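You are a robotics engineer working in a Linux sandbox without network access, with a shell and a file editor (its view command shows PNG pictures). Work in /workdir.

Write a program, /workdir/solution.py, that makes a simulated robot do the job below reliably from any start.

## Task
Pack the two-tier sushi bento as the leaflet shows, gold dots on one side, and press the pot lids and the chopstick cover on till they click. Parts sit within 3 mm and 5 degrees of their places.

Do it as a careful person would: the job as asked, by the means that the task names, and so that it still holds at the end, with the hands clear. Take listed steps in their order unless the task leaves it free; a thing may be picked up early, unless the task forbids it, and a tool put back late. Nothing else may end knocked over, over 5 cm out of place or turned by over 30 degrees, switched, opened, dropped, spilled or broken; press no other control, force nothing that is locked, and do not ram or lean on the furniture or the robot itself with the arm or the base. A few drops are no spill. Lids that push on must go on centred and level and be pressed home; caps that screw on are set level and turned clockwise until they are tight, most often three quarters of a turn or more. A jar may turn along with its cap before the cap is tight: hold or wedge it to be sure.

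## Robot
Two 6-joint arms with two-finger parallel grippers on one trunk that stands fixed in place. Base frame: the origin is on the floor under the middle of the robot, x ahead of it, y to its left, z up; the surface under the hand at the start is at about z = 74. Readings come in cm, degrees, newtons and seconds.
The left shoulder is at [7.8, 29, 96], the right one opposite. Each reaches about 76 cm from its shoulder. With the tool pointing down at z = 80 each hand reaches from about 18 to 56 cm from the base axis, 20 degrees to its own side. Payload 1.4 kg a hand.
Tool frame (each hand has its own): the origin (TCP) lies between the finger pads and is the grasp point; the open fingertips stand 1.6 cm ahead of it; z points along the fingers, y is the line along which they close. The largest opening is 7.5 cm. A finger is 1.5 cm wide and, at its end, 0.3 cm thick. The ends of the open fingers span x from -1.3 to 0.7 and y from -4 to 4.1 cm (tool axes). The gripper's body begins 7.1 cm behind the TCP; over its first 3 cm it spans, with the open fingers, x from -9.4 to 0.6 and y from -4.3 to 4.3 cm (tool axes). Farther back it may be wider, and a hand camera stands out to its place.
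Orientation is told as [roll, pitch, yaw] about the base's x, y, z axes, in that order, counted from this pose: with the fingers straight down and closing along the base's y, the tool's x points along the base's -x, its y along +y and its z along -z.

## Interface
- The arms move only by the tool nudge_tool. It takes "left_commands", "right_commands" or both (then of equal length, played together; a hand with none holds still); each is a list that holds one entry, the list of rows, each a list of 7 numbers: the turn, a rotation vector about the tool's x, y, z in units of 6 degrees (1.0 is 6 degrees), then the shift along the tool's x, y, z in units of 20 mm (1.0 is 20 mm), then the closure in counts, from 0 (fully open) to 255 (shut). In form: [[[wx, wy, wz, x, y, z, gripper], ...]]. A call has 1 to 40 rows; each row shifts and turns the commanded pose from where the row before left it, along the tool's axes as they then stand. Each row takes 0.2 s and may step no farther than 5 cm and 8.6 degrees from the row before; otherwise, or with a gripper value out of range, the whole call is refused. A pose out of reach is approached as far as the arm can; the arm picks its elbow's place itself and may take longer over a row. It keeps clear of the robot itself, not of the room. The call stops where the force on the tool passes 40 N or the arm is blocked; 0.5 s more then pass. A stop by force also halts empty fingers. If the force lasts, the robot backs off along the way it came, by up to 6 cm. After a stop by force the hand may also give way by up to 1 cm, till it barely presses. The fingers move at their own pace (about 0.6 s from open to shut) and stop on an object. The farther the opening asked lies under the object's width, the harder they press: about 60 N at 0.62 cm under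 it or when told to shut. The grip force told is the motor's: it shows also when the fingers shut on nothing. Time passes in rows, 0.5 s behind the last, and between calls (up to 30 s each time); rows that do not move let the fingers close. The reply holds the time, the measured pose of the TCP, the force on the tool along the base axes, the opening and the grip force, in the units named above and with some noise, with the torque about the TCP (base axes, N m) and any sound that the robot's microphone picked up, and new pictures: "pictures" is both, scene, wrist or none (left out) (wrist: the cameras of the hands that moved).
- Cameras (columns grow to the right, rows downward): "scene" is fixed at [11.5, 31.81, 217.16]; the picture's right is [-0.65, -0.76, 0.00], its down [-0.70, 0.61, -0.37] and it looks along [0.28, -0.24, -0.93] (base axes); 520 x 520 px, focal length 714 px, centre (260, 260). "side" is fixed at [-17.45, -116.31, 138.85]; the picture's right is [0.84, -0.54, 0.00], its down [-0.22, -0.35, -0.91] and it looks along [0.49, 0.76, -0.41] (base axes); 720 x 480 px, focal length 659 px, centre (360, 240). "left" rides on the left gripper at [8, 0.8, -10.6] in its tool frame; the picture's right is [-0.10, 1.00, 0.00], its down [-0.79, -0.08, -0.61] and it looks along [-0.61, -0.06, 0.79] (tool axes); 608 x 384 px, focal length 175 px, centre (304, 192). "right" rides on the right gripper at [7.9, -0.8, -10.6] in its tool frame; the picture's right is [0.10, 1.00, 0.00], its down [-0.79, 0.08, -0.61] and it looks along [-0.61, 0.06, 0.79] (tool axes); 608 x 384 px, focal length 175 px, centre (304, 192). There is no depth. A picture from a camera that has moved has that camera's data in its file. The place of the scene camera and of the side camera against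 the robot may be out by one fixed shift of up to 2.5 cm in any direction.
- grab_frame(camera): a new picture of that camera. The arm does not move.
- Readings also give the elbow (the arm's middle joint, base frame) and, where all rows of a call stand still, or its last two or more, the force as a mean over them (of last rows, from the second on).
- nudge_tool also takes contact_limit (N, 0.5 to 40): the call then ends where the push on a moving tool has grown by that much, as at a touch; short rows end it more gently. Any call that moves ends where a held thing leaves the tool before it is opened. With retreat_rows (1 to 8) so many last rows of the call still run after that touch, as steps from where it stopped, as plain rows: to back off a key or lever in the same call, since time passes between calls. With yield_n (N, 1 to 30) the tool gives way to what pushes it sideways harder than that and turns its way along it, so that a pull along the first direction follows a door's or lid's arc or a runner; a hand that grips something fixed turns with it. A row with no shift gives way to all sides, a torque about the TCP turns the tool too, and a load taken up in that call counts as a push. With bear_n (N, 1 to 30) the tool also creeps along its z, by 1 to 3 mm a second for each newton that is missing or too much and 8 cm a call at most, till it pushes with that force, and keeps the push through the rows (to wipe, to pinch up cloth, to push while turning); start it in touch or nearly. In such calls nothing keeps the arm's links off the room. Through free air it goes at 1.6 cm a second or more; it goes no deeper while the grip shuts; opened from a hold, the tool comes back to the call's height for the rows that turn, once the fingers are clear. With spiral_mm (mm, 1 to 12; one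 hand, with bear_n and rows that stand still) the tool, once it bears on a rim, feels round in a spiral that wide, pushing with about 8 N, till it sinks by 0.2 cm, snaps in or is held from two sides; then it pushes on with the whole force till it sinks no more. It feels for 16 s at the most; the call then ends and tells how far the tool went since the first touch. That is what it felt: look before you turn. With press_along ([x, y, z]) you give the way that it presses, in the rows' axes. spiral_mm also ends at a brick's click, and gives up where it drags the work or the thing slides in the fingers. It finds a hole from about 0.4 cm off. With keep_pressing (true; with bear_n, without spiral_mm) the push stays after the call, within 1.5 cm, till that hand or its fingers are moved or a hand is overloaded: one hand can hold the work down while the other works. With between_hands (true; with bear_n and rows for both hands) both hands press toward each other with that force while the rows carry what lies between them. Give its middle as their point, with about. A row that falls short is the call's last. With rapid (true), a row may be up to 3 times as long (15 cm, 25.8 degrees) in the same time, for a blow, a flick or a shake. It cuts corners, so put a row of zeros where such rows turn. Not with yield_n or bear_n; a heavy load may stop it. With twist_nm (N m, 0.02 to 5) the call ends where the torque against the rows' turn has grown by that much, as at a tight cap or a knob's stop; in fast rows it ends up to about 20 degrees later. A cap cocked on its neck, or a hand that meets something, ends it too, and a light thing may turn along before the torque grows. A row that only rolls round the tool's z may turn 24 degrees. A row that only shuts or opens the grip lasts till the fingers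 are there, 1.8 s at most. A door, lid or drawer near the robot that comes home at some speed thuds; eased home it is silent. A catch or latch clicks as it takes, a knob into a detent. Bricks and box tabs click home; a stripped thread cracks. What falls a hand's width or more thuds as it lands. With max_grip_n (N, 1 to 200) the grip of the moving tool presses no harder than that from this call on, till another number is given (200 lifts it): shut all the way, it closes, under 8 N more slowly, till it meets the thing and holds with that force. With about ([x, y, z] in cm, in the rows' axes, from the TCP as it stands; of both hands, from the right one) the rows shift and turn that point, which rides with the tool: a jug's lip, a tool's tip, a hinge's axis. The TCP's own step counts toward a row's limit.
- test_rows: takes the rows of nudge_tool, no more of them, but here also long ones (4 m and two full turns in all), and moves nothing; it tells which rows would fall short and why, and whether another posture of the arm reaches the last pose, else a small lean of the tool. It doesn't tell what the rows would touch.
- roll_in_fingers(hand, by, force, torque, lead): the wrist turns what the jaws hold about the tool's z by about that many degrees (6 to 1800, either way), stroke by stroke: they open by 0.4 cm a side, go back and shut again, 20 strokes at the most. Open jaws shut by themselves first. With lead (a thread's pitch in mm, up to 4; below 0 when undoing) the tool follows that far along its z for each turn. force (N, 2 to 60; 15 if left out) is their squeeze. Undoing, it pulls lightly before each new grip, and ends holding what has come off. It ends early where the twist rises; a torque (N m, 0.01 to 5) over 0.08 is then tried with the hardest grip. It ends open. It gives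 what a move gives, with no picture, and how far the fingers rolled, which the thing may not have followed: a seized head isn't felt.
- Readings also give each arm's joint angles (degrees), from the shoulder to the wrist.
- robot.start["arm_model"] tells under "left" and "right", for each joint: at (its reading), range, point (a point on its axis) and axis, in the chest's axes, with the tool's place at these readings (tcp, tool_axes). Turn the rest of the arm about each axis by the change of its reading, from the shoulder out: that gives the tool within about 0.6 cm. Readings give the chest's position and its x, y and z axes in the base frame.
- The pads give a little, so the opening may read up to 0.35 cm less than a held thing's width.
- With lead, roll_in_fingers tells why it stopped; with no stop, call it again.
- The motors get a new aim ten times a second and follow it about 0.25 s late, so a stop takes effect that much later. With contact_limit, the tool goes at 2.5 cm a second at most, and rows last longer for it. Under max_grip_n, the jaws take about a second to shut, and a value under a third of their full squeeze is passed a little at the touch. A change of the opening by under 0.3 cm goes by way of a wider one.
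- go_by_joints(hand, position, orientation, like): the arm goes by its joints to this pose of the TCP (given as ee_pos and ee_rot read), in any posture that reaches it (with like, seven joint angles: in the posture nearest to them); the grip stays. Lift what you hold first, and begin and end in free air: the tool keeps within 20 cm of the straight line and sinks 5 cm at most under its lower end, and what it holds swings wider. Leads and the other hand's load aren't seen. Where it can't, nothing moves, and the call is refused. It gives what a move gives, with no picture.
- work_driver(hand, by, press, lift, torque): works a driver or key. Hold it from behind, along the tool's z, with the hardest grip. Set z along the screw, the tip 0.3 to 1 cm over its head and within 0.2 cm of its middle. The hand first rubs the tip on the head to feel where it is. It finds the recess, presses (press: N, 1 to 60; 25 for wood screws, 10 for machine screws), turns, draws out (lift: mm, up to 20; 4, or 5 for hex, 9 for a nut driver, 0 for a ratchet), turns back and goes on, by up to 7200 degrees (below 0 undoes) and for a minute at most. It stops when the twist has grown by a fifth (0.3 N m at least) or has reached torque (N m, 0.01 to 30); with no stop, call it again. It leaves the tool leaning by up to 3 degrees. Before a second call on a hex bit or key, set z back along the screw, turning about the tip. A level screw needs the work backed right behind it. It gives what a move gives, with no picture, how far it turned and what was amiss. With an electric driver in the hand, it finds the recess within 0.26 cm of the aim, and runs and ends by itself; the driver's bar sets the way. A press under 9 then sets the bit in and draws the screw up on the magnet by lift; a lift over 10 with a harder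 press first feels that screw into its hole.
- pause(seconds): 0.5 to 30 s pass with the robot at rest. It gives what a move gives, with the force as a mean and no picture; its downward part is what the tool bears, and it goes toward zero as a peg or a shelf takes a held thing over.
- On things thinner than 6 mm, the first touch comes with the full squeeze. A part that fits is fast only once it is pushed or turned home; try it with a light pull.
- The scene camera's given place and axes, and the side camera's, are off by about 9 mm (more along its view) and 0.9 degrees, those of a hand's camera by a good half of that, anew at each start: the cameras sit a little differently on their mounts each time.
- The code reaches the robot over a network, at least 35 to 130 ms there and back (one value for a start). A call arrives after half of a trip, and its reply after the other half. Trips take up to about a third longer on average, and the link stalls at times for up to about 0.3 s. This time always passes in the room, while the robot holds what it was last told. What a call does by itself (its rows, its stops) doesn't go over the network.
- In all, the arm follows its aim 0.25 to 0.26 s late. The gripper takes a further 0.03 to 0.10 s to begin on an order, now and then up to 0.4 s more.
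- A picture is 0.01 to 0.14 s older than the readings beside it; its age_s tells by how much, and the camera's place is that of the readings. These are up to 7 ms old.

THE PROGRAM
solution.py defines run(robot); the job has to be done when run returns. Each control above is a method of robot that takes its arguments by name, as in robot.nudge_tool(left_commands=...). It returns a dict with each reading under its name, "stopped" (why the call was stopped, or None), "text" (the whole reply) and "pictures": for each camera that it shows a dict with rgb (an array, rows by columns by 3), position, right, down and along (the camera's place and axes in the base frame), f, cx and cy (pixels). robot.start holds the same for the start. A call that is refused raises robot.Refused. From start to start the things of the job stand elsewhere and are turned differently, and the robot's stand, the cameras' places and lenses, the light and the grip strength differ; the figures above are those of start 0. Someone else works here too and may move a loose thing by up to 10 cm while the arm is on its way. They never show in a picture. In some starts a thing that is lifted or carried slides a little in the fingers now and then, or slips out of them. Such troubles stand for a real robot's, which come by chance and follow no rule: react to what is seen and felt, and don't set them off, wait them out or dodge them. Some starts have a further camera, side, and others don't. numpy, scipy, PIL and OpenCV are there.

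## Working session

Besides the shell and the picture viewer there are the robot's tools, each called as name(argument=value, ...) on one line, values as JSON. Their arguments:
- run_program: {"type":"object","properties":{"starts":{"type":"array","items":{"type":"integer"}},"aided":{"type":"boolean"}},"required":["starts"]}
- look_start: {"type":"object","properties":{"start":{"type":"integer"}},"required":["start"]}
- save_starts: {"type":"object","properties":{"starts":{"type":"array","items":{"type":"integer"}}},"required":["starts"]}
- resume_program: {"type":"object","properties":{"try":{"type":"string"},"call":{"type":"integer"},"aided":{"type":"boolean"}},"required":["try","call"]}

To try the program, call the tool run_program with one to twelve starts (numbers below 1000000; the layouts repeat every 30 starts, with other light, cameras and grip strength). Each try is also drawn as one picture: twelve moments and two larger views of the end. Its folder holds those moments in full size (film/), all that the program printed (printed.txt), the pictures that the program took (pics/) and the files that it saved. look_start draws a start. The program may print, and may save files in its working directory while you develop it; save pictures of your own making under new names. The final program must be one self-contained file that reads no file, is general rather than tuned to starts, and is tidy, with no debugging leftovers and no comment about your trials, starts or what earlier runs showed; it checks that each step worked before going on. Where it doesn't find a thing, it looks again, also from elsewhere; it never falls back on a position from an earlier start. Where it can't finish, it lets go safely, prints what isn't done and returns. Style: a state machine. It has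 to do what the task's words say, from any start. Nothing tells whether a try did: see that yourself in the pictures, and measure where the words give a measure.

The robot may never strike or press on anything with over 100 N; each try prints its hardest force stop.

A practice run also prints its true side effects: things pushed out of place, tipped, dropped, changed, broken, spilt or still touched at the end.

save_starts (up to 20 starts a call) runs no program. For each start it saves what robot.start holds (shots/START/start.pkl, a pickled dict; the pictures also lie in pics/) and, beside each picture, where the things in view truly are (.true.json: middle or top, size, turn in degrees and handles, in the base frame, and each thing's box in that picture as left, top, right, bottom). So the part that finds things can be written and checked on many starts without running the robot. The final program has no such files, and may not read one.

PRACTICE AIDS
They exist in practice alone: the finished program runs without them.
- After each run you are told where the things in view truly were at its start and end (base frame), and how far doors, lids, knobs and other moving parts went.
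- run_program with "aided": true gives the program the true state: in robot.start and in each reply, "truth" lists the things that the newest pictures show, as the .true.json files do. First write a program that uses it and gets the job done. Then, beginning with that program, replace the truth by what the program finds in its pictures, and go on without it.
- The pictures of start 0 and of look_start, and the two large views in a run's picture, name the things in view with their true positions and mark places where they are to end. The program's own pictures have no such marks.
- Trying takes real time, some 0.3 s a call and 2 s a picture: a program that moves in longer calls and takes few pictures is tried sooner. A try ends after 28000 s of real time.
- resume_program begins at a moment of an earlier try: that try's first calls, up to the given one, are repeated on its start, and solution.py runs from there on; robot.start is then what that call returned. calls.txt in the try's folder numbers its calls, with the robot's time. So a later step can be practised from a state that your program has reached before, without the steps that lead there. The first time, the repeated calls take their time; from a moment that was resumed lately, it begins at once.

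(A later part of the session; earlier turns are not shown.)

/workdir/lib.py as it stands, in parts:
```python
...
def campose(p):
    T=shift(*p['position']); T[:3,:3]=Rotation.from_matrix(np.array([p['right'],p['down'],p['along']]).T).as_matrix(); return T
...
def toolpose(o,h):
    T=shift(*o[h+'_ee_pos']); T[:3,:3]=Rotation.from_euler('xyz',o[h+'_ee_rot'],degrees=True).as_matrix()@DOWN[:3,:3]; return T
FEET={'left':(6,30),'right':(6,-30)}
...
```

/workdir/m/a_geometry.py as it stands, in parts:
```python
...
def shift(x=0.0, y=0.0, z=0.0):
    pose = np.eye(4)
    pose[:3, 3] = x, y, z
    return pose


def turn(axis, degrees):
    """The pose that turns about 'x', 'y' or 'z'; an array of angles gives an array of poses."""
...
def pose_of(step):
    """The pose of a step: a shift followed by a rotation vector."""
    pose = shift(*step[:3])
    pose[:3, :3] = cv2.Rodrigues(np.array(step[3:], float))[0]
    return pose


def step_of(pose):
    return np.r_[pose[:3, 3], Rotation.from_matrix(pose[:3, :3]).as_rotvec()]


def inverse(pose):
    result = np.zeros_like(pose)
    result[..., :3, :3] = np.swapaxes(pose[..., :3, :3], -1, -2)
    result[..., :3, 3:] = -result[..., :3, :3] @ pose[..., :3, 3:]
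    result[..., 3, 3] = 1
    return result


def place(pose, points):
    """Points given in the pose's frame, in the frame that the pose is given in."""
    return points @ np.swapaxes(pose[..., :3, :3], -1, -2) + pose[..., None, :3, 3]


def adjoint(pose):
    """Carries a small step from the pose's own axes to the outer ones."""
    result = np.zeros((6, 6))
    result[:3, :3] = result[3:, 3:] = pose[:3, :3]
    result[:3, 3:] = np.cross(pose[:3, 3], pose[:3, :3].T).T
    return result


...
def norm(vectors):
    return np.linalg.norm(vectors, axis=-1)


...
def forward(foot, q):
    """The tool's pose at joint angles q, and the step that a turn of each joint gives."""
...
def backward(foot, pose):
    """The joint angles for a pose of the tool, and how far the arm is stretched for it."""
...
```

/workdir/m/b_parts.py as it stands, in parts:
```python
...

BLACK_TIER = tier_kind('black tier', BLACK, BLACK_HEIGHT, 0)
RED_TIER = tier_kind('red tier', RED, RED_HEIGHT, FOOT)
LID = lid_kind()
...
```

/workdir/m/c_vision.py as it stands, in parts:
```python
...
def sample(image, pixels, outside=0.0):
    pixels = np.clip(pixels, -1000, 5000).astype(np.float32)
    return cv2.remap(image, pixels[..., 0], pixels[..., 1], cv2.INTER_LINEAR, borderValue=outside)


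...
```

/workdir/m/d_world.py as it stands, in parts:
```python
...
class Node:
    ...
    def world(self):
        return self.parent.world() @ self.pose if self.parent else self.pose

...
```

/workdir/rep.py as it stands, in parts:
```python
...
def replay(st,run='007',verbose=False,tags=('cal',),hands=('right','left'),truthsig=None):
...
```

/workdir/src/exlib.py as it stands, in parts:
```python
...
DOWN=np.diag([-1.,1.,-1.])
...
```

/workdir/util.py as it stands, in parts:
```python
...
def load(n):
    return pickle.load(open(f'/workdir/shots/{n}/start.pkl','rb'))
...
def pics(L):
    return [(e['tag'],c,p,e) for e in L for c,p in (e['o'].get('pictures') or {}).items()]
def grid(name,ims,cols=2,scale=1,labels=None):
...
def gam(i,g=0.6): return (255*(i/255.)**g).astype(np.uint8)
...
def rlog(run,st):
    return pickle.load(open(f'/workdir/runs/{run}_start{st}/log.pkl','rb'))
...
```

```bash
cd /workdir && cat lib.py rep.py util.py src/exlib.py src/ex4.py; ls runs shots/0 shots/0/pics v
```

```text
import glob,time,pickle,json
from util import load,truth,save,log,pics,grid,gam,rlog,S7
import numpy as np
np.set_printoptions(suppress=True,linewidth=220,precision=2)
exec(compile(''.join(open(f).read() for f in sorted(glob.glob('/workdir/m/*.py'))),'all','exec'))
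TK={'black bento tier':BLACK_TIER,'red bento tier':RED_TIER,'bento divider':DIVIDER,'carrot maki':MAKI['carrot'],'avocado maki':MAKI['avocado'],'cabbage maki':MAKI['cabbage'],'rice paper roll':ROLL,'rice ball':BALL,'peanut sauce pot':PEANUT_POT,'chilli sauce pot':CHILLI_POT,'bento lid':LID}
def campose(p):
    T=shift(*p['position']); T[:3,:3]=Rotation.from_matrix(np.array([p['right'],p['down'],p['along']]).T).as_matrix(); return T
PAL=dict(table=(110,80,50),black=(0,0,0),glare=(70,70,120),red=(220,0,0),pink=(255,130,130),green=(0,140,0),nori=(0,70,70),rice=(255,255,150),mat=(170,170,170),white=(255,255,255),gold=(255,200,0),wood=(0,200,255),carrot=(255,120,0),avocado=(140,255,0),cabbage=(255,0,255))
def classimg(v): return sum(v.shows((n,))[...,None]*np.float32(PAL[n]) for n in COLOURS)
def toolpose(o,h):
    T=shift(*o[h+'_ee_pos']); T[:3,:3]=Rotation.from_euler('xyz',o[h+'_ee_rot'],degrees=True).as_matrix()@DOWN[:3,:3]; return T
FEET={'left':(6,30),'right':(6,-30)}
def overlay(model,view,camera,parts=None,s=2,blocks=False):
    im=cv2.resize(gam(np.clip(view.rgb,0,255),.8),None,fx=s,fy=s,interpolation=cv2.INTER_CUBIC); view.pose=camera.world()
    cs,_=cv2.findContours((view.clear<.5).astype(np.uint8),cv2.RETR_LIST,cv2.CHAIN_APPROX_SIMPLE); cv2.polylines(im,[c*s for c in cs],True,(0,0,255),1)
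    for p in parts or model.parts:
        rel=inverse(view.pose)@p.world()
        if blocks:
            for b in p.kind.blocks:
                for e in b.edges:
                    X=place(rel,e)
                    if X[:,2].min()>1: cv2.polylines(im,[(np.clip((view.pixels(X)+.5)*s-.5,-9999,9999)*16).astype(np.int32)],False,(0,255,255),1,cv2.LINE_AA,4)
            continue
        for o in p.kind.outlines:
            P,A=outline_points(view,o,rel)
            if len(P)<3: continue
            P=P[model.visible(p,view.pose[:3,3],place(p.world(),P))]; X=place(rel,P)
            for u in (view.pixels(X[X[:,2]>2])+.5)*s-.5: cv2.circle(im,(int(u[0]*16),int(u[1]*16)),10,(0,255,255),-1,cv2.LINE_AA,4)
    return im
from lib import *
import sys
def replay(st,run='007',verbose=False,tags=('cal',),hands=('right','left'),truthsig=None):
    L=rlog(run,st); M=Model(); rng=np.random.default_rng(0); rec=[]; views=[]
    for t in truth(st):
        k=TK[t['name']]; food='maki' in k.name or 'rice' in k.name
        sg=spread(.03,.03,.05,.3) if not food else spread(.03,.03,.3,.3)
        if t['tilt']: sg=spread(.4,.2,12,5)
        if k is DIVIDER: sg=spread(.03,.03,1,.3)
        Part(M,k,upright(t['centre'][0],t['centre'][1],(t['centre'][2]-t['size'][2]/2) if food else t['foot_top_z'][0],t['yaw']),sg)
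    tools={}
    for h in hands:
        P=[(p,e) for t,c,p,e in pics(L) if c==h and t in tags]
        tool=Tool(M,FEET[h]); tool.read(toolpose(P[0][1]['o'],h))
        cam=Node(M,tool,inverse(toolpose(P[0][1]['o'],h))@campose(P[0][0]),spread(.3,.6,.5,.5)); c0=cam.pose.copy(); tools[h]=tool,cam
        okf=fit_fingers(M,[p for p,e in P[:8]],cam,7.5)
        if verbose: print('fingers',okf,step_of(inverse(c0)@cam.pose)*[1,1,1,57,57,57])
        for i,(p,e) in enumerate(P):
            tool.read(toolpose(e['o'],h)); v=View(p,cam.world()); hide_gripper(v,inverse(cam.pose),e['o'][h+'_width']); out=''
            def size(p):
                X=place(inverse(cam.world()),p.world()[None,:3,3]); uv=v.pixels(X)
                return -(norm(p.kind.plan).max()+2)/norm(X)[0]*(X[0,2]>2 and -100<uv[0,0]<700 and -100<uv[0,1]<400)
            for part in sorted(M.parts,key=size):
                if size(part)>-.08: continue
                rel,A,S=M.relation(part,cam); sig=np.sqrt(np.trace(S[:3,:3])); px=sig*175/norm(rel[:3,3]); start=np.zeros(6); v.pose=cam.world()
                if px>6:
                    T=part.world(); hit=search([v],part.kind,T[2,3],T[:2,3]-2.5*sig,T[:2,3]+2.5*sig,yaw_of(T)+np.arange(-10,11,5))[0]
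                    if hit.score<.4: out+=' [%s? %.2f]'%(part.kind.name[:7],hit.score); continue
                    start=step_of(inverse(T)@upright(hit.x,hit.y,T[2,3],hit.yaw))
                f=M.fit(v,cam,part,start,(10,6,4,3,2) if px>3 else (5,3,2))
                chi=f.step@np.linalg.solve(S,f.step)
                good=f.seen>12 and f.share>.5 and chi<25
                if f.seen>12: out+=' %s%s %d %.2f c%.0f'%('' if good else '!!',part.kind.name[:7],f.seen,f.share,chi)
                rec.append(dict(h=h,i=i,part=M.parts.index(part),kind=part.kind.name,good=good,fit=f,rel=rel,S=S,chi=chi,reading=tool.reading,dist=norm(rel[:3,3])))
                if good: M.absorb(part,cam,f)
            rec.append(dict(h=h,i=i,kind='view',play=tool.errors[-6:].copy(),q=tool.angles))
            if verbose: print(h[0],i,out,tool.errors[-6:]); 
            views.append((h,v,cam.world(),overlay(M,v,cam) if verbose else None))
        print(st,h[0],tool.errors[:10],step_of(shift(-6,-FEET[h][1],-96)@tool.parent.pose)*[1,1,1,57,57,57])
    return M,rec,views,tools
if __name__=='__main__':
    t=time.time(); M,rec,V,_=replay(int(sys.argv[1]),verbose=True); print(time.time()-t)
    grid('a',[V[i][3] for i in (0,5,24,33)],2,.8)
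import pickle, json, numpy as np, cv2
from PIL import Image
def load(n):
    return pickle.load(open(f'/workdir/shots/{n}/start.pkl','rb'))
def truth(n):
    out={}
    import os
    for c in ['scene','right','left','side']:
        p=f'/workdir/shots/{n}/pics/000_{c}.true.json'
        if os.path.exists(p):
            return json.load(open(p))['things']
def save(name,img):
    Image.fromarray(np.clip(img,0,255).astype(np.uint8)).save('/workdir/v/'+name+'.png')
def log(run):
    import glob
    return pickle.load(open(glob.glob(f'/workdir/runs/{run}*/log.pkl')[0],'rb'))
def pics(L):
    return [(e['tag'],c,p,e) for e in L for c,p in (e['o'].get('pictures') or {}).items()]
def grid(name,ims,cols=2,scale=1,labels=None):
    ims=[cv2.resize(i,None,fx=scale,fy=scale,interpolation=cv2.INTER_CUBIC) if scale!=1 else i.copy() for i in ims]
    H=max(i.shape[0] for i in ims);W=max(i.shape[1] for i in ims)
    out=np.zeros((H*((len(ims)+cols-1)//cols),W*cols,3),np.uint8)
    for k,i in enumerate(ims):
        i=np.ascontiguousarray(np.clip(i,0,255).astype(np.uint8))
        if i.ndim==2: i=cv2.cvtColor(i,cv2.COLOR_GRAY2RGB)
        if labels: cv2.putText(i,str(labels[k]),(3,14),0,0.45,(255,255,0),1)
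        out[k//cols*H:k//cols*H+i.shape[0],k%cols*W:k%cols*W+i.shape[1]]=i
    save(name,out)
def gam(i,g=0.6): return (255*(i/255.)**g).astype(np.uint8)
def camM(p): return np.array(p['position'],float),np.array([p['right'],p['down'],p['along']],float).T
def ray(p,uv):
    C,M=camM(p); uv=np.atleast_2d(uv)
    return C,np.c_[(uv[:,0]+.5-p['cx'])/p['f'],(uv[:,1]+.5-p['cy'])/p['f'],np.ones(len(uv))]@M.T
def onplane(p,uv,z):
    C,d=ray(p,uv); return C+d*((z-C[2])/d[:,2:3])
def proj(p,X):
    C,M=camM(p); Y=(np.atleast_2d(X)-C)@M
    return Y[:,:2]/Y[:,2:]*p['f']+[p['cx']-.5,p['cy']-.5]
def rlog(run,st):
    return pickle.load(open(f'/workdir/runs/{run}_start{st}/log.pkl','rb'))
S7=[0,3,7,12,17,24,26,28]
import numpy as np, pickle, math
from scipy.spatial.transform import Rotation as Rot
np.set_printoptions(suppress=True,linewidth=250)
DOWN=np.diag([-1.,1.,-1.])
def rot(axis,deg):
    return Rot.from_euler(axis,deg,degrees=True).as_matrix()
def pose_R(rpy):
    return Rot.from_euler('xyz',rpy,degrees=True).as_matrix()@DOWN
def tool(yaw=0,tilt=0,spin=0):
    return rot('z',yaw)@rot('y',-tilt)@rot('z',spin)@DOWN
BASE={'left':np.array([6.,30.]),'right':np.array([6.,-30.])}
WR=np.array([4.4,0,16.64])
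def cyl(side,p,R):
    W=np.asarray(p)-R@WR
    d=W[:2]-BASE[side]; az=math.degrees(math.atan2(d[1],d[0])); r=np.hypot(*d)
    L=rot('z',-az)@R
    z=L[:,2]; lat=math.degrees(math.asin(np.clip(z[1],-1,1))); ph=math.degrees(math.atan2(z[0],-z[2]))
    M=(rot('y',-ph)@rot('x',lat)).T@L@DOWN
    return np.array([az,r,W[2],ph,lat,math.degrees(math.atan2(M[1,0],M[0,0]))])
def uncyl(side,c):
    az,r,z,ph,lat,spin=c
    R=rot('z',az)@rot('y',-ph)@rot('x',lat)@rot('z',spin)@DOWN
    W=np.array([BASE[side][0]+r*math.cos(math.radians(az)),BASE[side][1]+r*math.sin(math.radians(az)),z])
    return W+R@WR,R
def ik(side,p,R):
    az,r,z,ph,lat,spin=cyl(side,p,R)
    r4=r-7.39*math.sin(math.radians(ph))-2; h4=z+7.39*math.cos(math.radians(ph))-96
    D=math.hypot(r4,h4); a,b=26.4,25.224
    e=math.acos(np.clip((D*D-a*a-b*b)/(2*a*b),-1,1))
    q3=math.degrees(e)+13.76
    q2=math.degrees(math.atan2(r4,h4)-math.atan2(b*math.sin(e),a+b*math.cos(e)))
    s=-1 if side=='left' else 1
    return np.array([s*az,q2,q3,180-ph-q2-q3,90-s*lat,-s*spin]),D
def ok(side,p,R):
    q,D=ik(side,p,R)
    return D<51.4 and abs(q[3])<86.5 and abs(q[5])<116 and q[2]<170 and q[1]<116
def azim(h,p): return math.degrees(math.atan2(p[1]-BASE[h][1],p[0]-BASE[h][0]))
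def reach(h,p,yaw=None,tilt=0):
    az=azim(h,p)
    for t in range(tilt,90,2):
        R=tool(az,t,0 if yaw is None else yaw-az)
        if ok(h,p,R): return R
    print('NO REACH',p,yaw); return None
class Ex:
    def __init__(s,robot):
        s.r=robot; s.log=[]; s.last=robot.start
        s.cmd={h:(np.array(robot.start[h+'_ee_pos'],float),pose_R(robot.start[h+'_ee_rot'])) for h in BASE}
        s.g={h:0 for h in BASE}
        s.rec('start',robot.start)
    def rec(s,tag,o,**k):
        s.last=o
        s.log.append(dict(tag=tag,o=o,cmd={h:(c[0].copy(),c[1].copy()) for h,c in s.cmd.items()},**k))
    def meas(s,h):
        return np.array(s.last[h+'_ee_pos'],float),pose_R(s.last[h+'_ee_rot'])
    def path(s,h,p1,R1,step,astep,arc):
        p,R=s.cmd[h]; p1=np.array(p1,float)
        if arc:
            c0,c1=cyl(h,p,R),cyl(h,p1,R1)
            P=[uncyl(h,c0+(c1-c0)*t) for t in np.linspace(0,1,21)]
            n=max(1,math.ceil(20*max(max(np.linalg.norm(a[0]-b[0])/step,np.degrees(Rot.from_matrix(a[1].T@b[1]).magnitude())/astep) for a,b in zip(P,P[1:]))))
            return [uncyl(h,c0+(c1-c0)*(i+1)/n) for i in range(n)]
        w=Rot.from_matrix(R.T@R1).as_rotvec(); n=max(1,math.ceil(max(np.linalg.norm(p1-p)/step,np.degrees(np.linalg.norm(w))/astep)))
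        return [(p+(p1-p)*(i+1)/n,R@Rot.from_rotvec(w*(i+1)/n).as_matrix()) for i in range(n)]
    def go(s,h,p,R=None,pics=None,tag='',step=3,astep=7,g=None,hold=0,arc=True,**kw):
        if R is None: R=s.cmd[h][1]
        way=s.path(h,p,R,step,astep,arc)
        if not all(ok(h,*w) for w in way):
            print('SKIP',tag,p,ik(h,p,R)); return None
        if g is not None: s.g[h]=g
        rows=[]; p,R=s.cmd[h]
        for p1,R1 in way:
            rows.append([*map(float,np.degrees(Rot.from_matrix(R.T@R1).as_rotvec())/6),*map(float,R.T@(p1-p)/2),s.g[h]]); p,R=p1,R1
        s.cmd[h]=(p,R)
        rows+=[[0]*6+[s.g[h]]]*hold
        while rows:
            part,rows=rows[:40],rows[40:]
            a={h+'_commands':[part]}
            if pics and not rows: a['pictures']=pics
            o=s.r.nudge_tool(**a,**kw)
            s.rec(tag,o,hand=h)
            if o['stopped']: break
        s.show(h,tag)
        if o['stopped']: s.cmd[h]=s.meas(h)
        return o
    def by(s,h,d,**kw): return s.go(h,s.cmd[h][0]+d,arc=False,**kw)
    def show(s,h,tag):
        o=s.last; mp,mR=s.meas(h); p,R=s.cmd[h]
        print('%3d %6.1f %s %-8s'%(len(s.log)-1,o['clock'],h[0],tag),np.round(mp,2),'err',np.round(mp-p,2),np.round(np.degrees(Rot.from_matrix(mR@R.T).as_rotvec()),1),'F',o[h+'_force'],'w',o[h+'_width'],o[h+'_gripper_force'],o['stopped'] or '',*[(k,v) for k,v in o.items() if 'sound' in k or 'hear' in k or 'micro' in k])
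    def save(s):
        pickle.dump(s.log,open('log.pkl','wb'))
def run(robot):
    e=Ex(robot)
    T=robot.start.get('truth',[]); T=T['things'] if isinstance(T,dict) else T
    at=lambda n,k=0:np.array([t for t in T if t['name']==n][k]['centre'])
    try: body(e,robot,at,T)
    finally: e.save()
def body(e,robot,at,T):
    PARK={'left':([18,42,100],tool(30)),'right':([18,-45,100],tool(-30))}
    e.go('left',*PARK['left'],tag='park'); e.go('right',*PARK['right'],tag='park',pics='scene',hold=2)
    B=at('black bento tier'); Rr=at('red bento tier'); Ld=at('bento lid')
    yb=[t for t in T if t['name']=='black bento tier'][0]['yaw']
    back=rot('z',yb)[:,1]
    rng=np.random.default_rng(int(B[0]*100))
    D=at('bento divider',1)
    M=[np.array(t['centre']) for t in T if 'maki' in t['name'] or 'rice' in t['name']]
    P=[np.array(t['centre']) for t in T if 'pot' in t['name']]
    for h,Cs in (('right',[B]*7+[B-back*13]*3+[Ld]*4+[Rr]*4+P*2),('left',[D]*5+[B+[0,8,0]]*4+M*2)):
        for k,C in enumerate(Cs):
            for tr in range(200):
                az=azim(h,C); spin=rng.uniform(-95,95) if tr<60 else rng.uniform(-30,30); tilt=rng.choice([0,0,0,15,30,40]); lat=rng.choice([0,0,0,-12,12])
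                R=rot('z',az)@rot('y',-tilt)@rot('x',lat)@rot('z',spin)@DOWN
                p=np.r_[C[:2],rng.uniform(84,90)]-np.r_[R[:2,0],0]*rng.uniform(-3,3)-np.r_[R[:2,2],0]*(8+tr/10)
                cam=p+R@[8,0,-10.6]
                if cam[2]<86 or cam[0]<22 or p[0]<22 or max((p-B)@back,(cam-B)@back)>16+(p[2]-80)*.4: continue
                if ok(h,p,R) and all(ok(h,*w) for w in e.path(h,p,R,3,7,True)):
                    e.go(h,p,R,'wrist','cal',hold=2); break
            if k==0:
                for g in (255,170,85,0): e.go(h,p,R,'wrist','grip',g=g,hold=5)
        c=cyl(h,*e.cmd[h]); c[2]=max(c[2],106); c[1]=min(c[1],35); c[3]=20
        e.go(h,*uncyl(h,c),tag='up')
        e.go(h,*PARK[h],tag='park')
runs:
002_start1
004_start3
005_start19
006_start19
007_start0
007_start12
007_start17
007_start24
007_start26
007_start28
007_start3
007_start7

shots/0:
pics
start.pkl

shots/0/pics:
000_left.json
000_left.png
000_left.true.json
000_right.json
000_right.png
000_right.true.json
000_scene.json
000_scene.png
000_scene.true.json
000_side.json
000_side.png
000_side.true.json

v:
a.png
b.png
cells.pkl
cellsreg.pkl
fing.pkl
fit2.pkl
g_chop.png
g_cover.png
g_grip.png
g_lid.png
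g_plid.png
g_pot.png
g_red.png
leaf1.png
leafavg.png
leafs.pkl
leafstep3.png
leafw.pkl
scenes0.png
scenes12.png
scenes16.png
scenes4.png
scenes8.png
w.png
```

View /workdir/v/a.png

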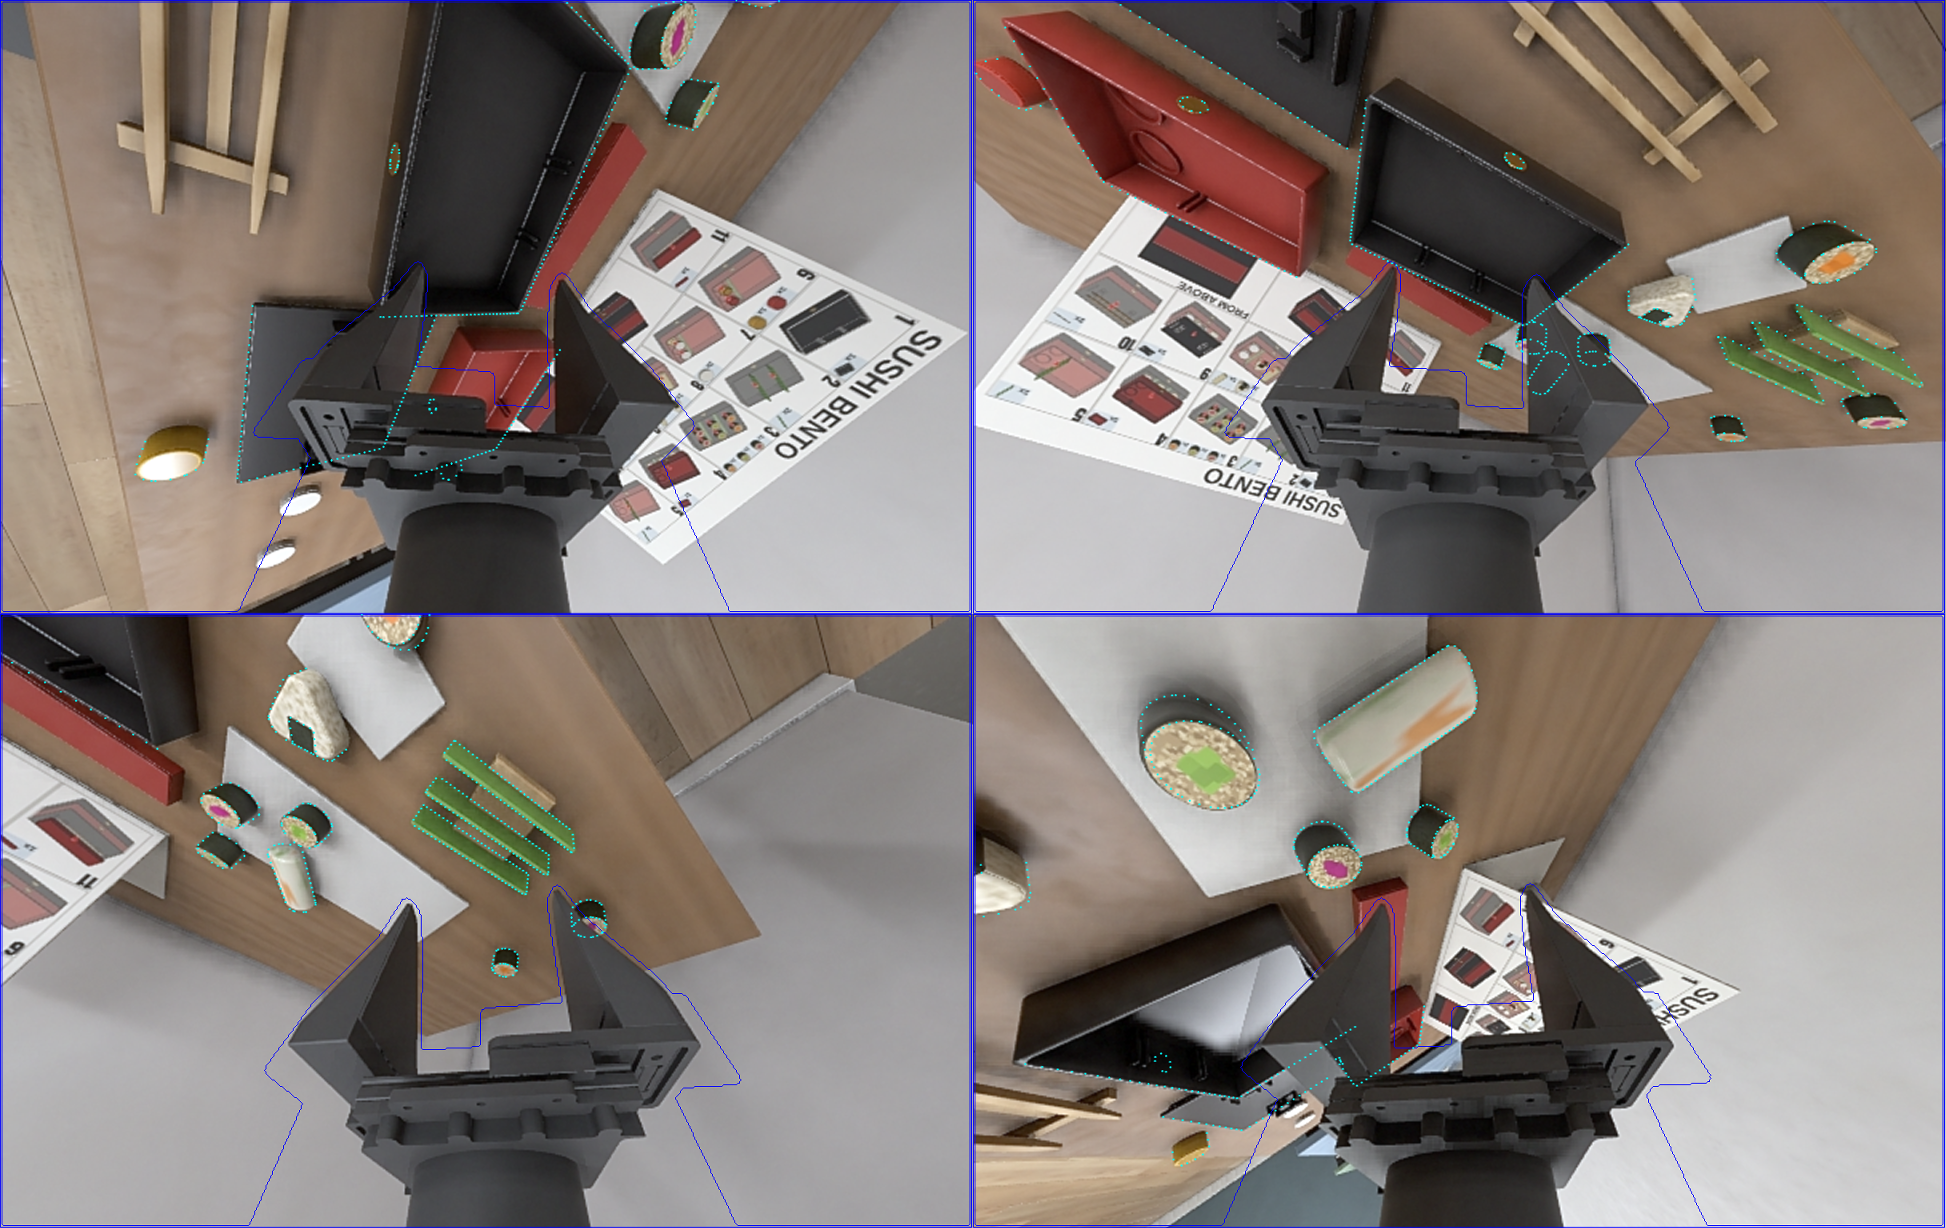

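```bash
cd /workdir && cat > meas0.py <<'EOF'
from rep import *
out=[]
for run,st,tags in [('007',s,('cal',)) for s in S7]+[('005',19,None),('006',19,None)]:
    L=rlog(run,st)
    if tags is None:
        tags=set(t for t,c,p,e in pics(L) if c in('left','right') and t not in('grip',) and e['o'][c+'_width']>7.3); print(run,tags,[ (t,c) for t,c,p,e in pics(L)][:80])
        hands=[h for h in('right','left') if sum(c==h and t in tags for t,c,p,e in pics(L))>=8]
    else: hands=('right','left')
    M,rec,V,tools=replay(st,run,tags=tags,hands=hands)
    out.append(dict(run=run,st=st,parts=[(p.kind.name,p.world()) for p in M.parts],views=[(h,np.clip(v.rgb,0,255).astype(np.uint8),v.clear.astype(np.uint8),T) for h,v,T,_ in V],rec=[{k:(tuple(x) if k=='fit' else x) for k,x in r.items()} for r in rec]))
pickle.dump(out,open('v/cal.pkl','wb'))
EOF
time python meas0.py; ls -la v/cal.pkl
```

```text
0 r [-0.    0.5   0.54 -0.63  0.47  0.06  0.27  0.08  0.34 -0.26] [-0.09 -0.04 -0.09 -0.19 -1.14 -0.13]
0 l [-0.    1.09  0.14  0.19  1.2   8.68 -0.04 -0.03  0.39 -0.13] [ 0.11  0.31  0.21  0.08 -0.88 -0.1 ]
3 r [ 0.01  0.69 -0.07 -0.11 -0.91  3.11  0.22 -0.15  0.23 -0.11] [-0.18  0.26 -0.06  0.   -0.83  0.4 ]
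3 l [ 0.01  0.57 -0.57  3.49 -1.01  1.04  0.93 -0.7   0.5  -0.16] [ 1.01  0.07 -0.78  0.18 -1.12  0.5 ]
7 r [ 0.01  0.88 -0.69 -0.08 -2.12 -0.21  0.21 -0.13  0.2  -0.29] [-0.41  0.27 -0.21  0.16 -0.92  0.53]
7 l [ 0.09 -2.43  0.33  1.11 -1.77 -5.18 -0.45  0.57 -0.78 -0.76] [-2.08 -1.49  0.23 -0.13  1.88  3.32]
12 r [-0.    0.49  0.4  -0.8   0.28 -1.49  0.2   0.03  0.14 -0.26] [-0.18 -0.02 -0.1  -0.02 -1.03 -0.13]
12 l [ 0.01  1.25 -0.29  1.61 -1.39 -1.29  0.15  0.06  0.4  -0.46] [ 0.53  0.2  -0.17 -0.44 -1.03  0.45]
17 r [-0.    0.34  0.02  3.74  1.34  0.39  0.15  0.27  0.49 -0.29] [ 1.55 -0.11 -0.41 -0.04 -0.6  -0.18]
17 l [ 0.09 -1.74  5.63 -6.01 -2.51  0.21  0.87  0.07 -0.39 -0.42] [-3.6  -2.99  0.73  0.24 -1.43  3.1 ]
24 r [ 0.01  0.07  0.8  -3.46 -1.46  2.28  0.03 -0.11  0.09 -0.25] [-1.21  0.28  0.15  0.3  -0.98  0.39]
24 l [ 0.03  0.58 -0.66  0.35 -3.38  1.51  0.18 -0.13  0.19 -0.4 ] [-0.3   0.38 -0.36  0.33 -0.93  1.11]
26 r [-0.01  0.21 -0.23  3.93  1.29  1.52  0.17  0.21  0.39 -0.5 ] [ 1.45 -0.04 -0.64  0.21 -0.72 -0.44]
26 l [ 0.02  0.84  0.4   2.89 -1.62  0.11  0.18  0.17  0.41 -0.35] [ 1.18  0.29 -0.46  0.11 -1.43  0.54]
28 r [-0.02  0.35  0.3   1.67  1.63  2.71  0.32 -0.09  0.25 -0.09] [ 0.73  0.08 -0.33 -0.18 -0.94 -0.56]
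28 l [ 0.06 -2.6   6.06 -6.63  1.09 -1.45  0.48 -1.04 -0.97 -1.14] [-1.72 -2.92  1.5   0.08  0.49  2.31]
005 {'plid', 'lid', 'step', 'black', 'red', 'b', 'leaf', 'pot', 'cover', 'chop', 'up', 'start'} [('start', 'scene'), ('start', 'right'), ('start', 'left'), ('start', 'side'), ('park', 'scene'), ('b', 'right'), ('black', 'right'), ('black', 'right'), ('black', 'right'), ('black', 'right'), ('black', 'right'), ('black', 'right'), ('black', 'right'), ('black', 'right'), ('black', 'right'), ('black', 'right'), ('black', 'right'), ('step', 'right'), ('step', 'right'), ('step', 'right'), ('step', 'right'), ('step', 'right'), ('step', 'right'), ('up', 'right'), ('lid', 'right'), ('lid', 'right'), ('lid', 'right'), ('lid', 'right'), ('lid', 'right'), ('lid', 'right'), ('lid', 'right'), ('lid', 'right'), ('lid', 'right'), ('up', 'right'), ('red', 'right'), ('red', 'right'), ('red', 'right'), ('red', 'right'), ('red', 'right'), ('red', 'right'), ('up', 'right'), ('chop', 'right'), ('chop', 'right'), ('chop', 'right'), ('chop', 'right'), ('up', 'right'), ('cover', 'right'), ('cover', 'right'), ('cover', 'right'), ('cover', 'right'), ('up', 'right'), ('leaf', 'right'), ('leaf', 'right'), ('leaf', 'right'), ('leaf', 'right'), ('leaf', 'right'), ('leaf', 'right'), ('leaf', 'right'), ('leaf', 'right'), ('leaf', 'right'), ('leaf', 'right'), ('leaf', 'right'), ('leaf', 'right'), ('leaf', 'right'), ('leaf', 'right'), ('leaf', 'right'), ('leaf', 'right'), ('up', 'right'), ('up', 'right'), ('pot', 'right'), ('pot', 'right'), ('pot', 'right'), ('pot', 'right'), ('plid', 'right'), ('up', 'right'), ('grip', 'right'), ('grip', 'right'), ('grip', 'right'), ('grip', 'right'), ('grip', 'right')]
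19 r [-0.03 -0.04  0.13  3.75  2.43  5.4   0.38 -0.28  0.49 -0.18] [ 1.45  0.23 -0.73 -0.13 -0.92 -1.08]
006 {'leaf9', 'leaf7', 'cal', 'leaf10', 'leaf3', 'hyst', 'leaf8', 'up', 'leaf6', 'leaf4', 'start'} [('start', 'scene'), ('start', 'right'), ('start', 'left'), ('start', 'side'), ('hyst', 'right'), ('hyst', 'right'), ('hyst', 'right'), ('hyst', 'right'), ('hyst', 'right'), ('hyst', 'right'), ('hyst', 'right'), ('hyst', 'right'), ('hyst', 'right'), ('hyst', 'right'), ('hyst', 'right'), ('hyst', 'right'), ('cal', 'right'), ('cal', 'right'), ('cal', 'right'), ('cal', 'right'), ('cal', 'right'), ('cal', 'right'), ('cal', 'right'), ('cal', 'right'), ('cal', 'right'), ('cal', 'right'), ('cal', 'right'), ('cal', 'right'), ('cal', 'right'), ('cal', 'right'), ('cal', 'right'), ('cal', 'right'), ('cal', 'right'), ('cal', 'right'), ('cal', 'right'), ('cal', 'right'), ('cal', 'right'), ('cal', 'right'), ('cal', 'right'), ('cal', 'right'), ('cal', 'right'), ('cal', 'right'), ('cal', 'right'), ('cal', 'right'), ('cal', 'right'), ('cal', 'right'), ('cal', 'right'), ('cal', 'right'), ('cal', 'right'), ('cal', 'right'), ('cal', 'right'), ('cal', 'right'), ('cal', 'right'), ('cal', 'right'), ('cal', 'right'), ('cal', 'right'), ('cal', 'right'), ('cal', 'right'), ('cal', 'right'), ('cal', 'right'), ('cal', 'right'), ('cal', 'right'), ('cal', 'right'), ('cal', 'right'), ('up', 'right'), ('up', 'right'), ('leaf3', 'right'), ('leaf3', 'right'), ('leaf3', 'right'), ('leaf4', 'right'), ('leaf4', 'right'), ('leaf4', 'right'), ('leaf10', 'right'), ('leaf10', 'right'), ('leaf10', 'right'), ('leaf9', 'right'), ('leaf9', 'right'), ('leaf9', 'right'), ('leaf8', 'right'), ('leaf8', 'right')]
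19 r [-0.03  0.14 -0.19  3.97  2.63  5.21  0.56 -0.33  0.29 -0.16] [ 1.33  0.2  -0.98 -0.26 -1.02 -1.01]
-rw-r--r-- 1 agent agent 501991865 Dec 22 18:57 v/cal.pkl
real	1m8.099s
user	1m4.482s
sys	0m3.298s
```

```bash
cd /workdir && cat > kin1.py <<'EOF'
from lib import *
D=pickle.load(open('v/cal.pkl','rb')); sets=[]
for d in D:
    for h in ('right','left'):
        if (d['st'],h) in ((7,'left'),(17,'left'),(28,'left')): continue
        V=[v for v in d['views'] if v[0]==h]; out=[]
        for i,v in enumerate(V):
            C=v[3]; I=np.zeros((6,6)); b=np.zeros(6); rd=None
            for r in d['rec']:
                if r['h']==h and r['i']==i and r['kind']!='view' and r['good'] and not('maki' in r['kind'] or 'rice' in r['kind']):
                    step,info=r['fit'][:2]; P=d['parts'][r['part']][1]
                    rel=r['rel']@pose_of(step); Cm=P@inverse(rel); s=step_of(inverse(C)@Cm); A=-adjoint(inverse(rel))
                    infoc=A.T@info@A; I+=infoc; b+=infoc@s+A.T@np.linalg.solve(r['S'],step); rd=r['reading']
            if rd is None: continue
            I=np.linalg.inv(np.linalg.inv(I+np.eye(6)*1e-2)+np.diag([.02**2]*3+[(.05*DEG)**2]*3)*0); 
            out.append((rd,C@pose_of(np.linalg.solve(I,b)) if np.linalg.eigvalsh(I)[0]>20 else C,I))
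        if out: sets.append((d['run'],d['st'],h,out))
pickle.dump(sets,open('v/kin.pkl','wb'))
# drop the heavy pictures into a light file of their own
for s in sets: print(s[:3],len(s[3]),sum(np.linalg.eigvalsh(o[2])[0]>20 for o in s[3]))
EOF
python kin1.py
cat > kin2.py <<'EOF'
from lib import *
from scipy.optimize import least_squares
sets=pickle.load(open('v/kin.pkl','rb'))
def model(p,h,rd):
    foot=FEET[h]; q=backward(foot,rd)[0]
    fa,ha=np.sin(np.cumsum(q[1:4])[1:]*DEG)
    lev=np.array([np.sin(q[1]*DEG)+fa-1.4,2*(fa-.9),2*ha,2*np.sin(q[4]*DEG)])
    e=p[:6].copy(); e[1:5]+=p[6:10]*lev
    T,tw=forward(foot,q+e); T=T@inverse(forward(foot,q)[0])@rd
    To=forward(foot,q+e+np.r_[0,0,0,p[10:13]])[0]@inverse(forward(foot,q)[0])@rd; T[:3,:3]=To[:3,:3]
    S=shift(*foot,96); T=S@pose_of(p[13:19]*[1,1,1,DEG,DEG,DEG])@inverse(S)@T
    m=MOUNT[h]@pose_of(p[19:25]*[1,1,1,DEG,DEG,DEG])
    return T,T@m,tw
MOUNT={}
o=load(0)
for h in FEET: MOUNT[h]=inverse(toolpose(o,h))@campose(o['pictures'][h])
def fit(s,sig,play=[.25,.1,.1,.15,.15,.2]):
    run,st,h,obs=s; Ls=[]
    for rd,C,I in obs:
        tw=adjoint(inverse(C))@forward(FEET[h],backward(FEET[h],rd)[0])[1]*DEG*play
        Ls.append(np.linalg.cholesky(np.linalg.inv(np.linalg.inv(I)+tw@tw.T)).T)
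    def res(u):
        return np.r_[u,np.concatenate([L@step_of(inverse(C)@model(u*sig,h,rd)[1]) for (rd,C,I),L in zip(obs,Ls)])]
    r=least_squares(res,np.zeros(len(sig)),loss='soft_l1',f_scale=2.5,max_nfev=12)
    return r.x*sig,2*r.cost,np.linalg.slogdet(r.jac.T@r.jac)[1],len(obs)
if __name__=='__main__':
  for s in sets:
    if s[0]=='006': continue
    sig=np.array([.5,3,3,3,3,4]+[.7]*4+[3,3,.01]+[1,1,1,1,1,3]+[.3,.3,.6,.5,.5,.5])
    p,c,ld,n=fit(s,sig); print(s[1],s[2][0],n,'%.0f'%c,p[1:6].round(1),p[6:10].round(1),p[10:12].round(1),p[13:19].round(1))
EOF
time python kin2.py
```

```text
('007', 0, 'right') 22 18
('007', 0, 'left') 24 6
('007', 3, 'right') 22 18
('007', 3, 'left') 19 5
('007', 7, 'right') 22 15
('007', 12, 'right') 22 18
('007', 12, 'left') 18 2
('007', 17, 'right') 21 8
('007', 24, 'right') 21 14
('007', 24, 'left') 22 11
('007', 26, 'right') 22 16
('007', 26, 'left') 23 11
('007', 28, 'right') 22 14
('005', 19, 'right') 51 35
('006', 19, 'right') 63 52
0 r 22 37 [ 0.4  0.7 -0.6  0.6  0.3] [ 0.3  0.1  0.4 -0.3] [-0.1 -0.2] [-0.1 -0.1 -0.  -0.1 -1.2 -0.1]
0 l 24 44 [ 1.5 -0.1  0.   1.5  8.1] [-0.3  0.2  0.3 -0.1] [-0.  -0.3] [-0.   0.2  0.2  0.1 -0.8 -0.1]
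3 r 22 31 [ 0.8 -0.2  0.2 -1.   3.3] [ 0.1  0.1  0.2 -0.1] [-0.2  0.1] [-0.1  0.3 -0.1  0.1 -0.8  0.4]
3 l 19 55 [ 0.7 -0.4  3.3 -0.9  1.1] [ 0.8 -0.6  0.5 -0.3] [-0.  -0.1] [ 1.   0.  -0.7  0.1 -1.2  0.5]
7 r 22 45 [ 0.8 -0.7  0.2 -2.4  0.3] [ 0.2 -0.1  0.3 -0.3] [-0.3  0.3] [-0.3  0.3 -0.2  0.2 -0.8  0.6]
12 r 22 26 [ 0.6  0.3 -0.7  0.1 -1.7] [ 0.1  0.1  0.2 -0.3] [-0.2  0.2] [-0.2 -0.1 -0.1  0.  -1.   0. ]
12 l 18 19 [ 1.3 -0.2  1.6 -1.4 -1.2] [ 0.1  0.3  0.4 -0.4] [-0.1  0.1] [ 0.6  0.2 -0.2 -0.5 -1.1  0.4]
17 r 21 34 [0.1 0.2 3.9 1.5 0.6] [ 0.2  0.3  0.6 -0.3] [-0.1 -0.1] [ 1.6 -0.2 -0.4  0.  -0.6 -0.2]
24 r 21 65 [-0.1  1.  -3.4 -1.2  2.5] [ 0.1  0.2  0.1 -0.2] [-0.1 -0.2] [-1.1  0.2  0.1  0.2 -0.9  0.4]
24 l 22 39 [ 0.7 -0.6  0.4 -2.7  1.7] [ 0.1  0.2  0.2 -0.1] [-0.2 -0.7] [-0.3  0.3 -0.3  0.4 -0.9  1. ]
26 r 22 38 [0.2 0.  3.7 1.2 1.6] [ 0.2  0.3  0.5 -0.5] [-0.1  0.1] [ 1.5 -0.  -0.5  0.2 -0.7 -0.5]
26 l 23 46 [ 0.9  0.3  2.9 -1.4  0.1] [ 0.1  0.2  0.3 -0.2] [ 0.3 -0.2] [ 1.1  0.2 -0.7  0.1 -1.5  0.6]
28 r 22 52 [0.3 0.3 2.  1.4 2.6] [ 0.3  0.1  0.2 -0.2] [-0.4  0.2] [ 0.9  0.1 -0.4 -0.2 -0.8 -0.5]
19 r 51 124 [ 0.  -0.   4.1  2.2  5.3] [ 0.4 -0.3  0.6 -0.2] [-0.3  0.3] [ 1.5  0.2 -0.7 -0.1 -0.9 -1. ]
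real	2m6.741s
user	2m6.310s
sys	0m0.095s
```

```bash
cd /workdir && cat > kin3.py <<'EOF'
from kin2 import *
P=[]
for s in sets:
    if s[0]=='006': continue
    sig=np.array([.01,1.5,1.5,3,3,4]+[.5]*4+[.001,.001,.001]+[1,1,1,.5,1,1]+[.3,.3,.6,.5,.5,.5])
    p,c,ld,n=fit(s,sig); P.append((s[1],s[2],p))
pickle.dump(P,open('v/kinp.pkl','wb'))
A=np.array([p for _,_,p in P]); print('mean',A.mean(0).round(2)); print('std ',A.std(0).round(2))
for az in (-30,0,30):
  for r in (25,35,45):
    for z in (78,90):
        E=[]
        for st,h,p in P:
            sg=1 if h=='right' else -1
            T=shift(*FEET[h],z)@turn('z',az*sg)@shift(r)@DOWN
            E.append((model(p,h,T)[0][:3,3]-T[:3,3])*[1,sg,1])
        print(az,r,z,np.mean(E,0),np.std(E,0))
EOF
time python kin3.py
```

```text
mean [ 0.    0.49  0.08  1.2  -0.22  1.77  0.24  0.02  0.31 -0.25 -0.    0.    0.    0.44  0.12 -0.34  0.04 -0.93  0.1   0.01  0.06 -0.   -0.16  0.05 -0.  ]
std  [0.   0.41 0.42 2.11 1.62 2.48 0.2  0.17 0.15 0.1  0.   0.   0.   0.82 0.16 0.26 0.17 0.21 0.56 0.29 0.23 0.6  0.28 0.23 0.16]
-30 25 78 [ 0.18  0.35 -0.05] [0.22 0.43 0.1 ]
-30 25 90 [ 0.06  0.3  -0.07] [0.2  0.45 0.11]
-30 35 78 [ 0.13  0.33 -0.04] [0.17 0.39 0.12]
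-30 35 90 [ 0.03  0.27 -0.05] [0.17 0.4  0.13]
-30 45 78 [ 0.09  0.3  -0.07] [0.13 0.36 0.15]
-30 45 90 [ 0.01  0.22 -0.07] [0.15 0.37 0.15]
0 25 78 [0.06 0.02 0.  ] [0.08 0.08 0.1 ]
0 25 90 [-0.04  0.02 -0.01] [0.06 0.09 0.11]
0 35 78 [ 0.04 -0.02  0.03] [0.07 0.07 0.12]
0 35 90 [-0.05 -0.03  0.03] [0.05 0.06 0.12]
0 45 78 [ 0.01 -0.07  0.04] [0.07 0.13 0.14]
0 45 90 [-0.04 -0.07  0.03] [0.08 0.12 0.14]
30 25 78 [ 0.13 -0.32 -0.05] [0.17 0.38 0.12]
30 25 90 [ 0.02 -0.28 -0.06] [0.16 0.38 0.12]
30 35 78 [ 0.13 -0.38 -0.04] [0.17 0.43 0.14]
30 35 90 [ 0.03 -0.32 -0.04] [0.15 0.43 0.14]
30 45 78 [ 0.13 -0.43 -0.05] [0.19 0.49 0.16]
30 45 90 [ 0.06 -0.36 -0.06] [0.16 0.49 0.16]
real	1m59.112s
user	1m58.868s
sys	0m0.091s
```

```bash
cd /workdir && cat > meas1.py <<'EOF'
from lib import *
D=[d for d in pickle.load(open('v/cal.pkl','rb'))]
def views(name,k=0,only=None):
    for d in D:
        if only and (d['run'],d['st']) not in only: continue
        P=[p for n,p in d['parts'] if n==name][k]
        for h,rgb,clear,C in d['views']:
            if (d['st'],h) in ((7,'left'),(17,'left'),(28,'left')): continue
            yield rgb,clear,inverse(P)@C
def ortho(V,plane,ext,res=.03,pw=4,face=.3):
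    us=np.arange(ext[0],ext[1],res); vs=np.arange(ext[3],ext[2],-res); U,W=np.meshgrid(us,vs)
    X=place(plane,np.stack([U,W,0*U],-1).reshape(-1,3)); tot=0; ws=1e-20
    for rgb,clear,C in V:
        if norm(C[:3,3]-X.mean(0))>32: continue
        Y=place(inverse(C),X); uv=(Y[:,:2]/np.maximum(Y[:,2:],1e-3)*175+[303.5,191.5]).reshape(*U.shape,2)
        d=C[:3,3]-X; c=(d@plane[:3,2])/norm(d)
        w=sample(clear.astype(np.float32),uv)*((np.clip(c-face,0,1)*15/norm(d))**pw).reshape(U.shape)
        tot=tot+sample(rgb.astype(np.float32),uv)*w[...,None]; ws=ws+w
    return tot/ws[...,None]
def axes(im,ext,res,g=.55,gain=1,tick=1):
    im=np.ascontiguousarray(gam(np.clip(im*gain,0,255),g))
    for u in np.arange(math.ceil(ext[0]),ext[1],tick):
        x=int(round((u-ext[0])/res)); cv2.line(im,(x,0),(x,7),(0,255,255),1); cv2.line(im,(x,im.shape[0]-7),(x,im.shape[0]),(0,255,255),1); cv2.putText(im,'%g'%u,(x+2,18),0,.35,(0,255,255),1)
    for v in np.arange(math.ceil(ext[2]),ext[3],tick):
        y=int(round((ext[3]-v)/res)); cv2.line(im,(0,y),(7,y),(0,255,255),1); cv2.line(im,(im.shape[1]-7,y),(im.shape[1],y),(0,255,255),1); cv2.putText(im,'%g'%v,(9,y+4),0,.35,(0,255,255),1)
    return im
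if __name__=='__main__':
    ext=(-11,11,-7.5,7.5); ims=[]
    for name,z,gain in (('black tier',.3,2.5),('red tier',1.1,1.2),('lid',.9,2.5),('lid',2.0,2.5)):
        ims.append(axes(ortho(list(views(name)),shift(z=z),ext,.025,face=.5),ext,.025,.8,gain))
    grid('a',ims,2)
EOF
time python meas1.py
```

```text
real	1m31.566s
user	2m48.849s
sys	0m2.646s
```

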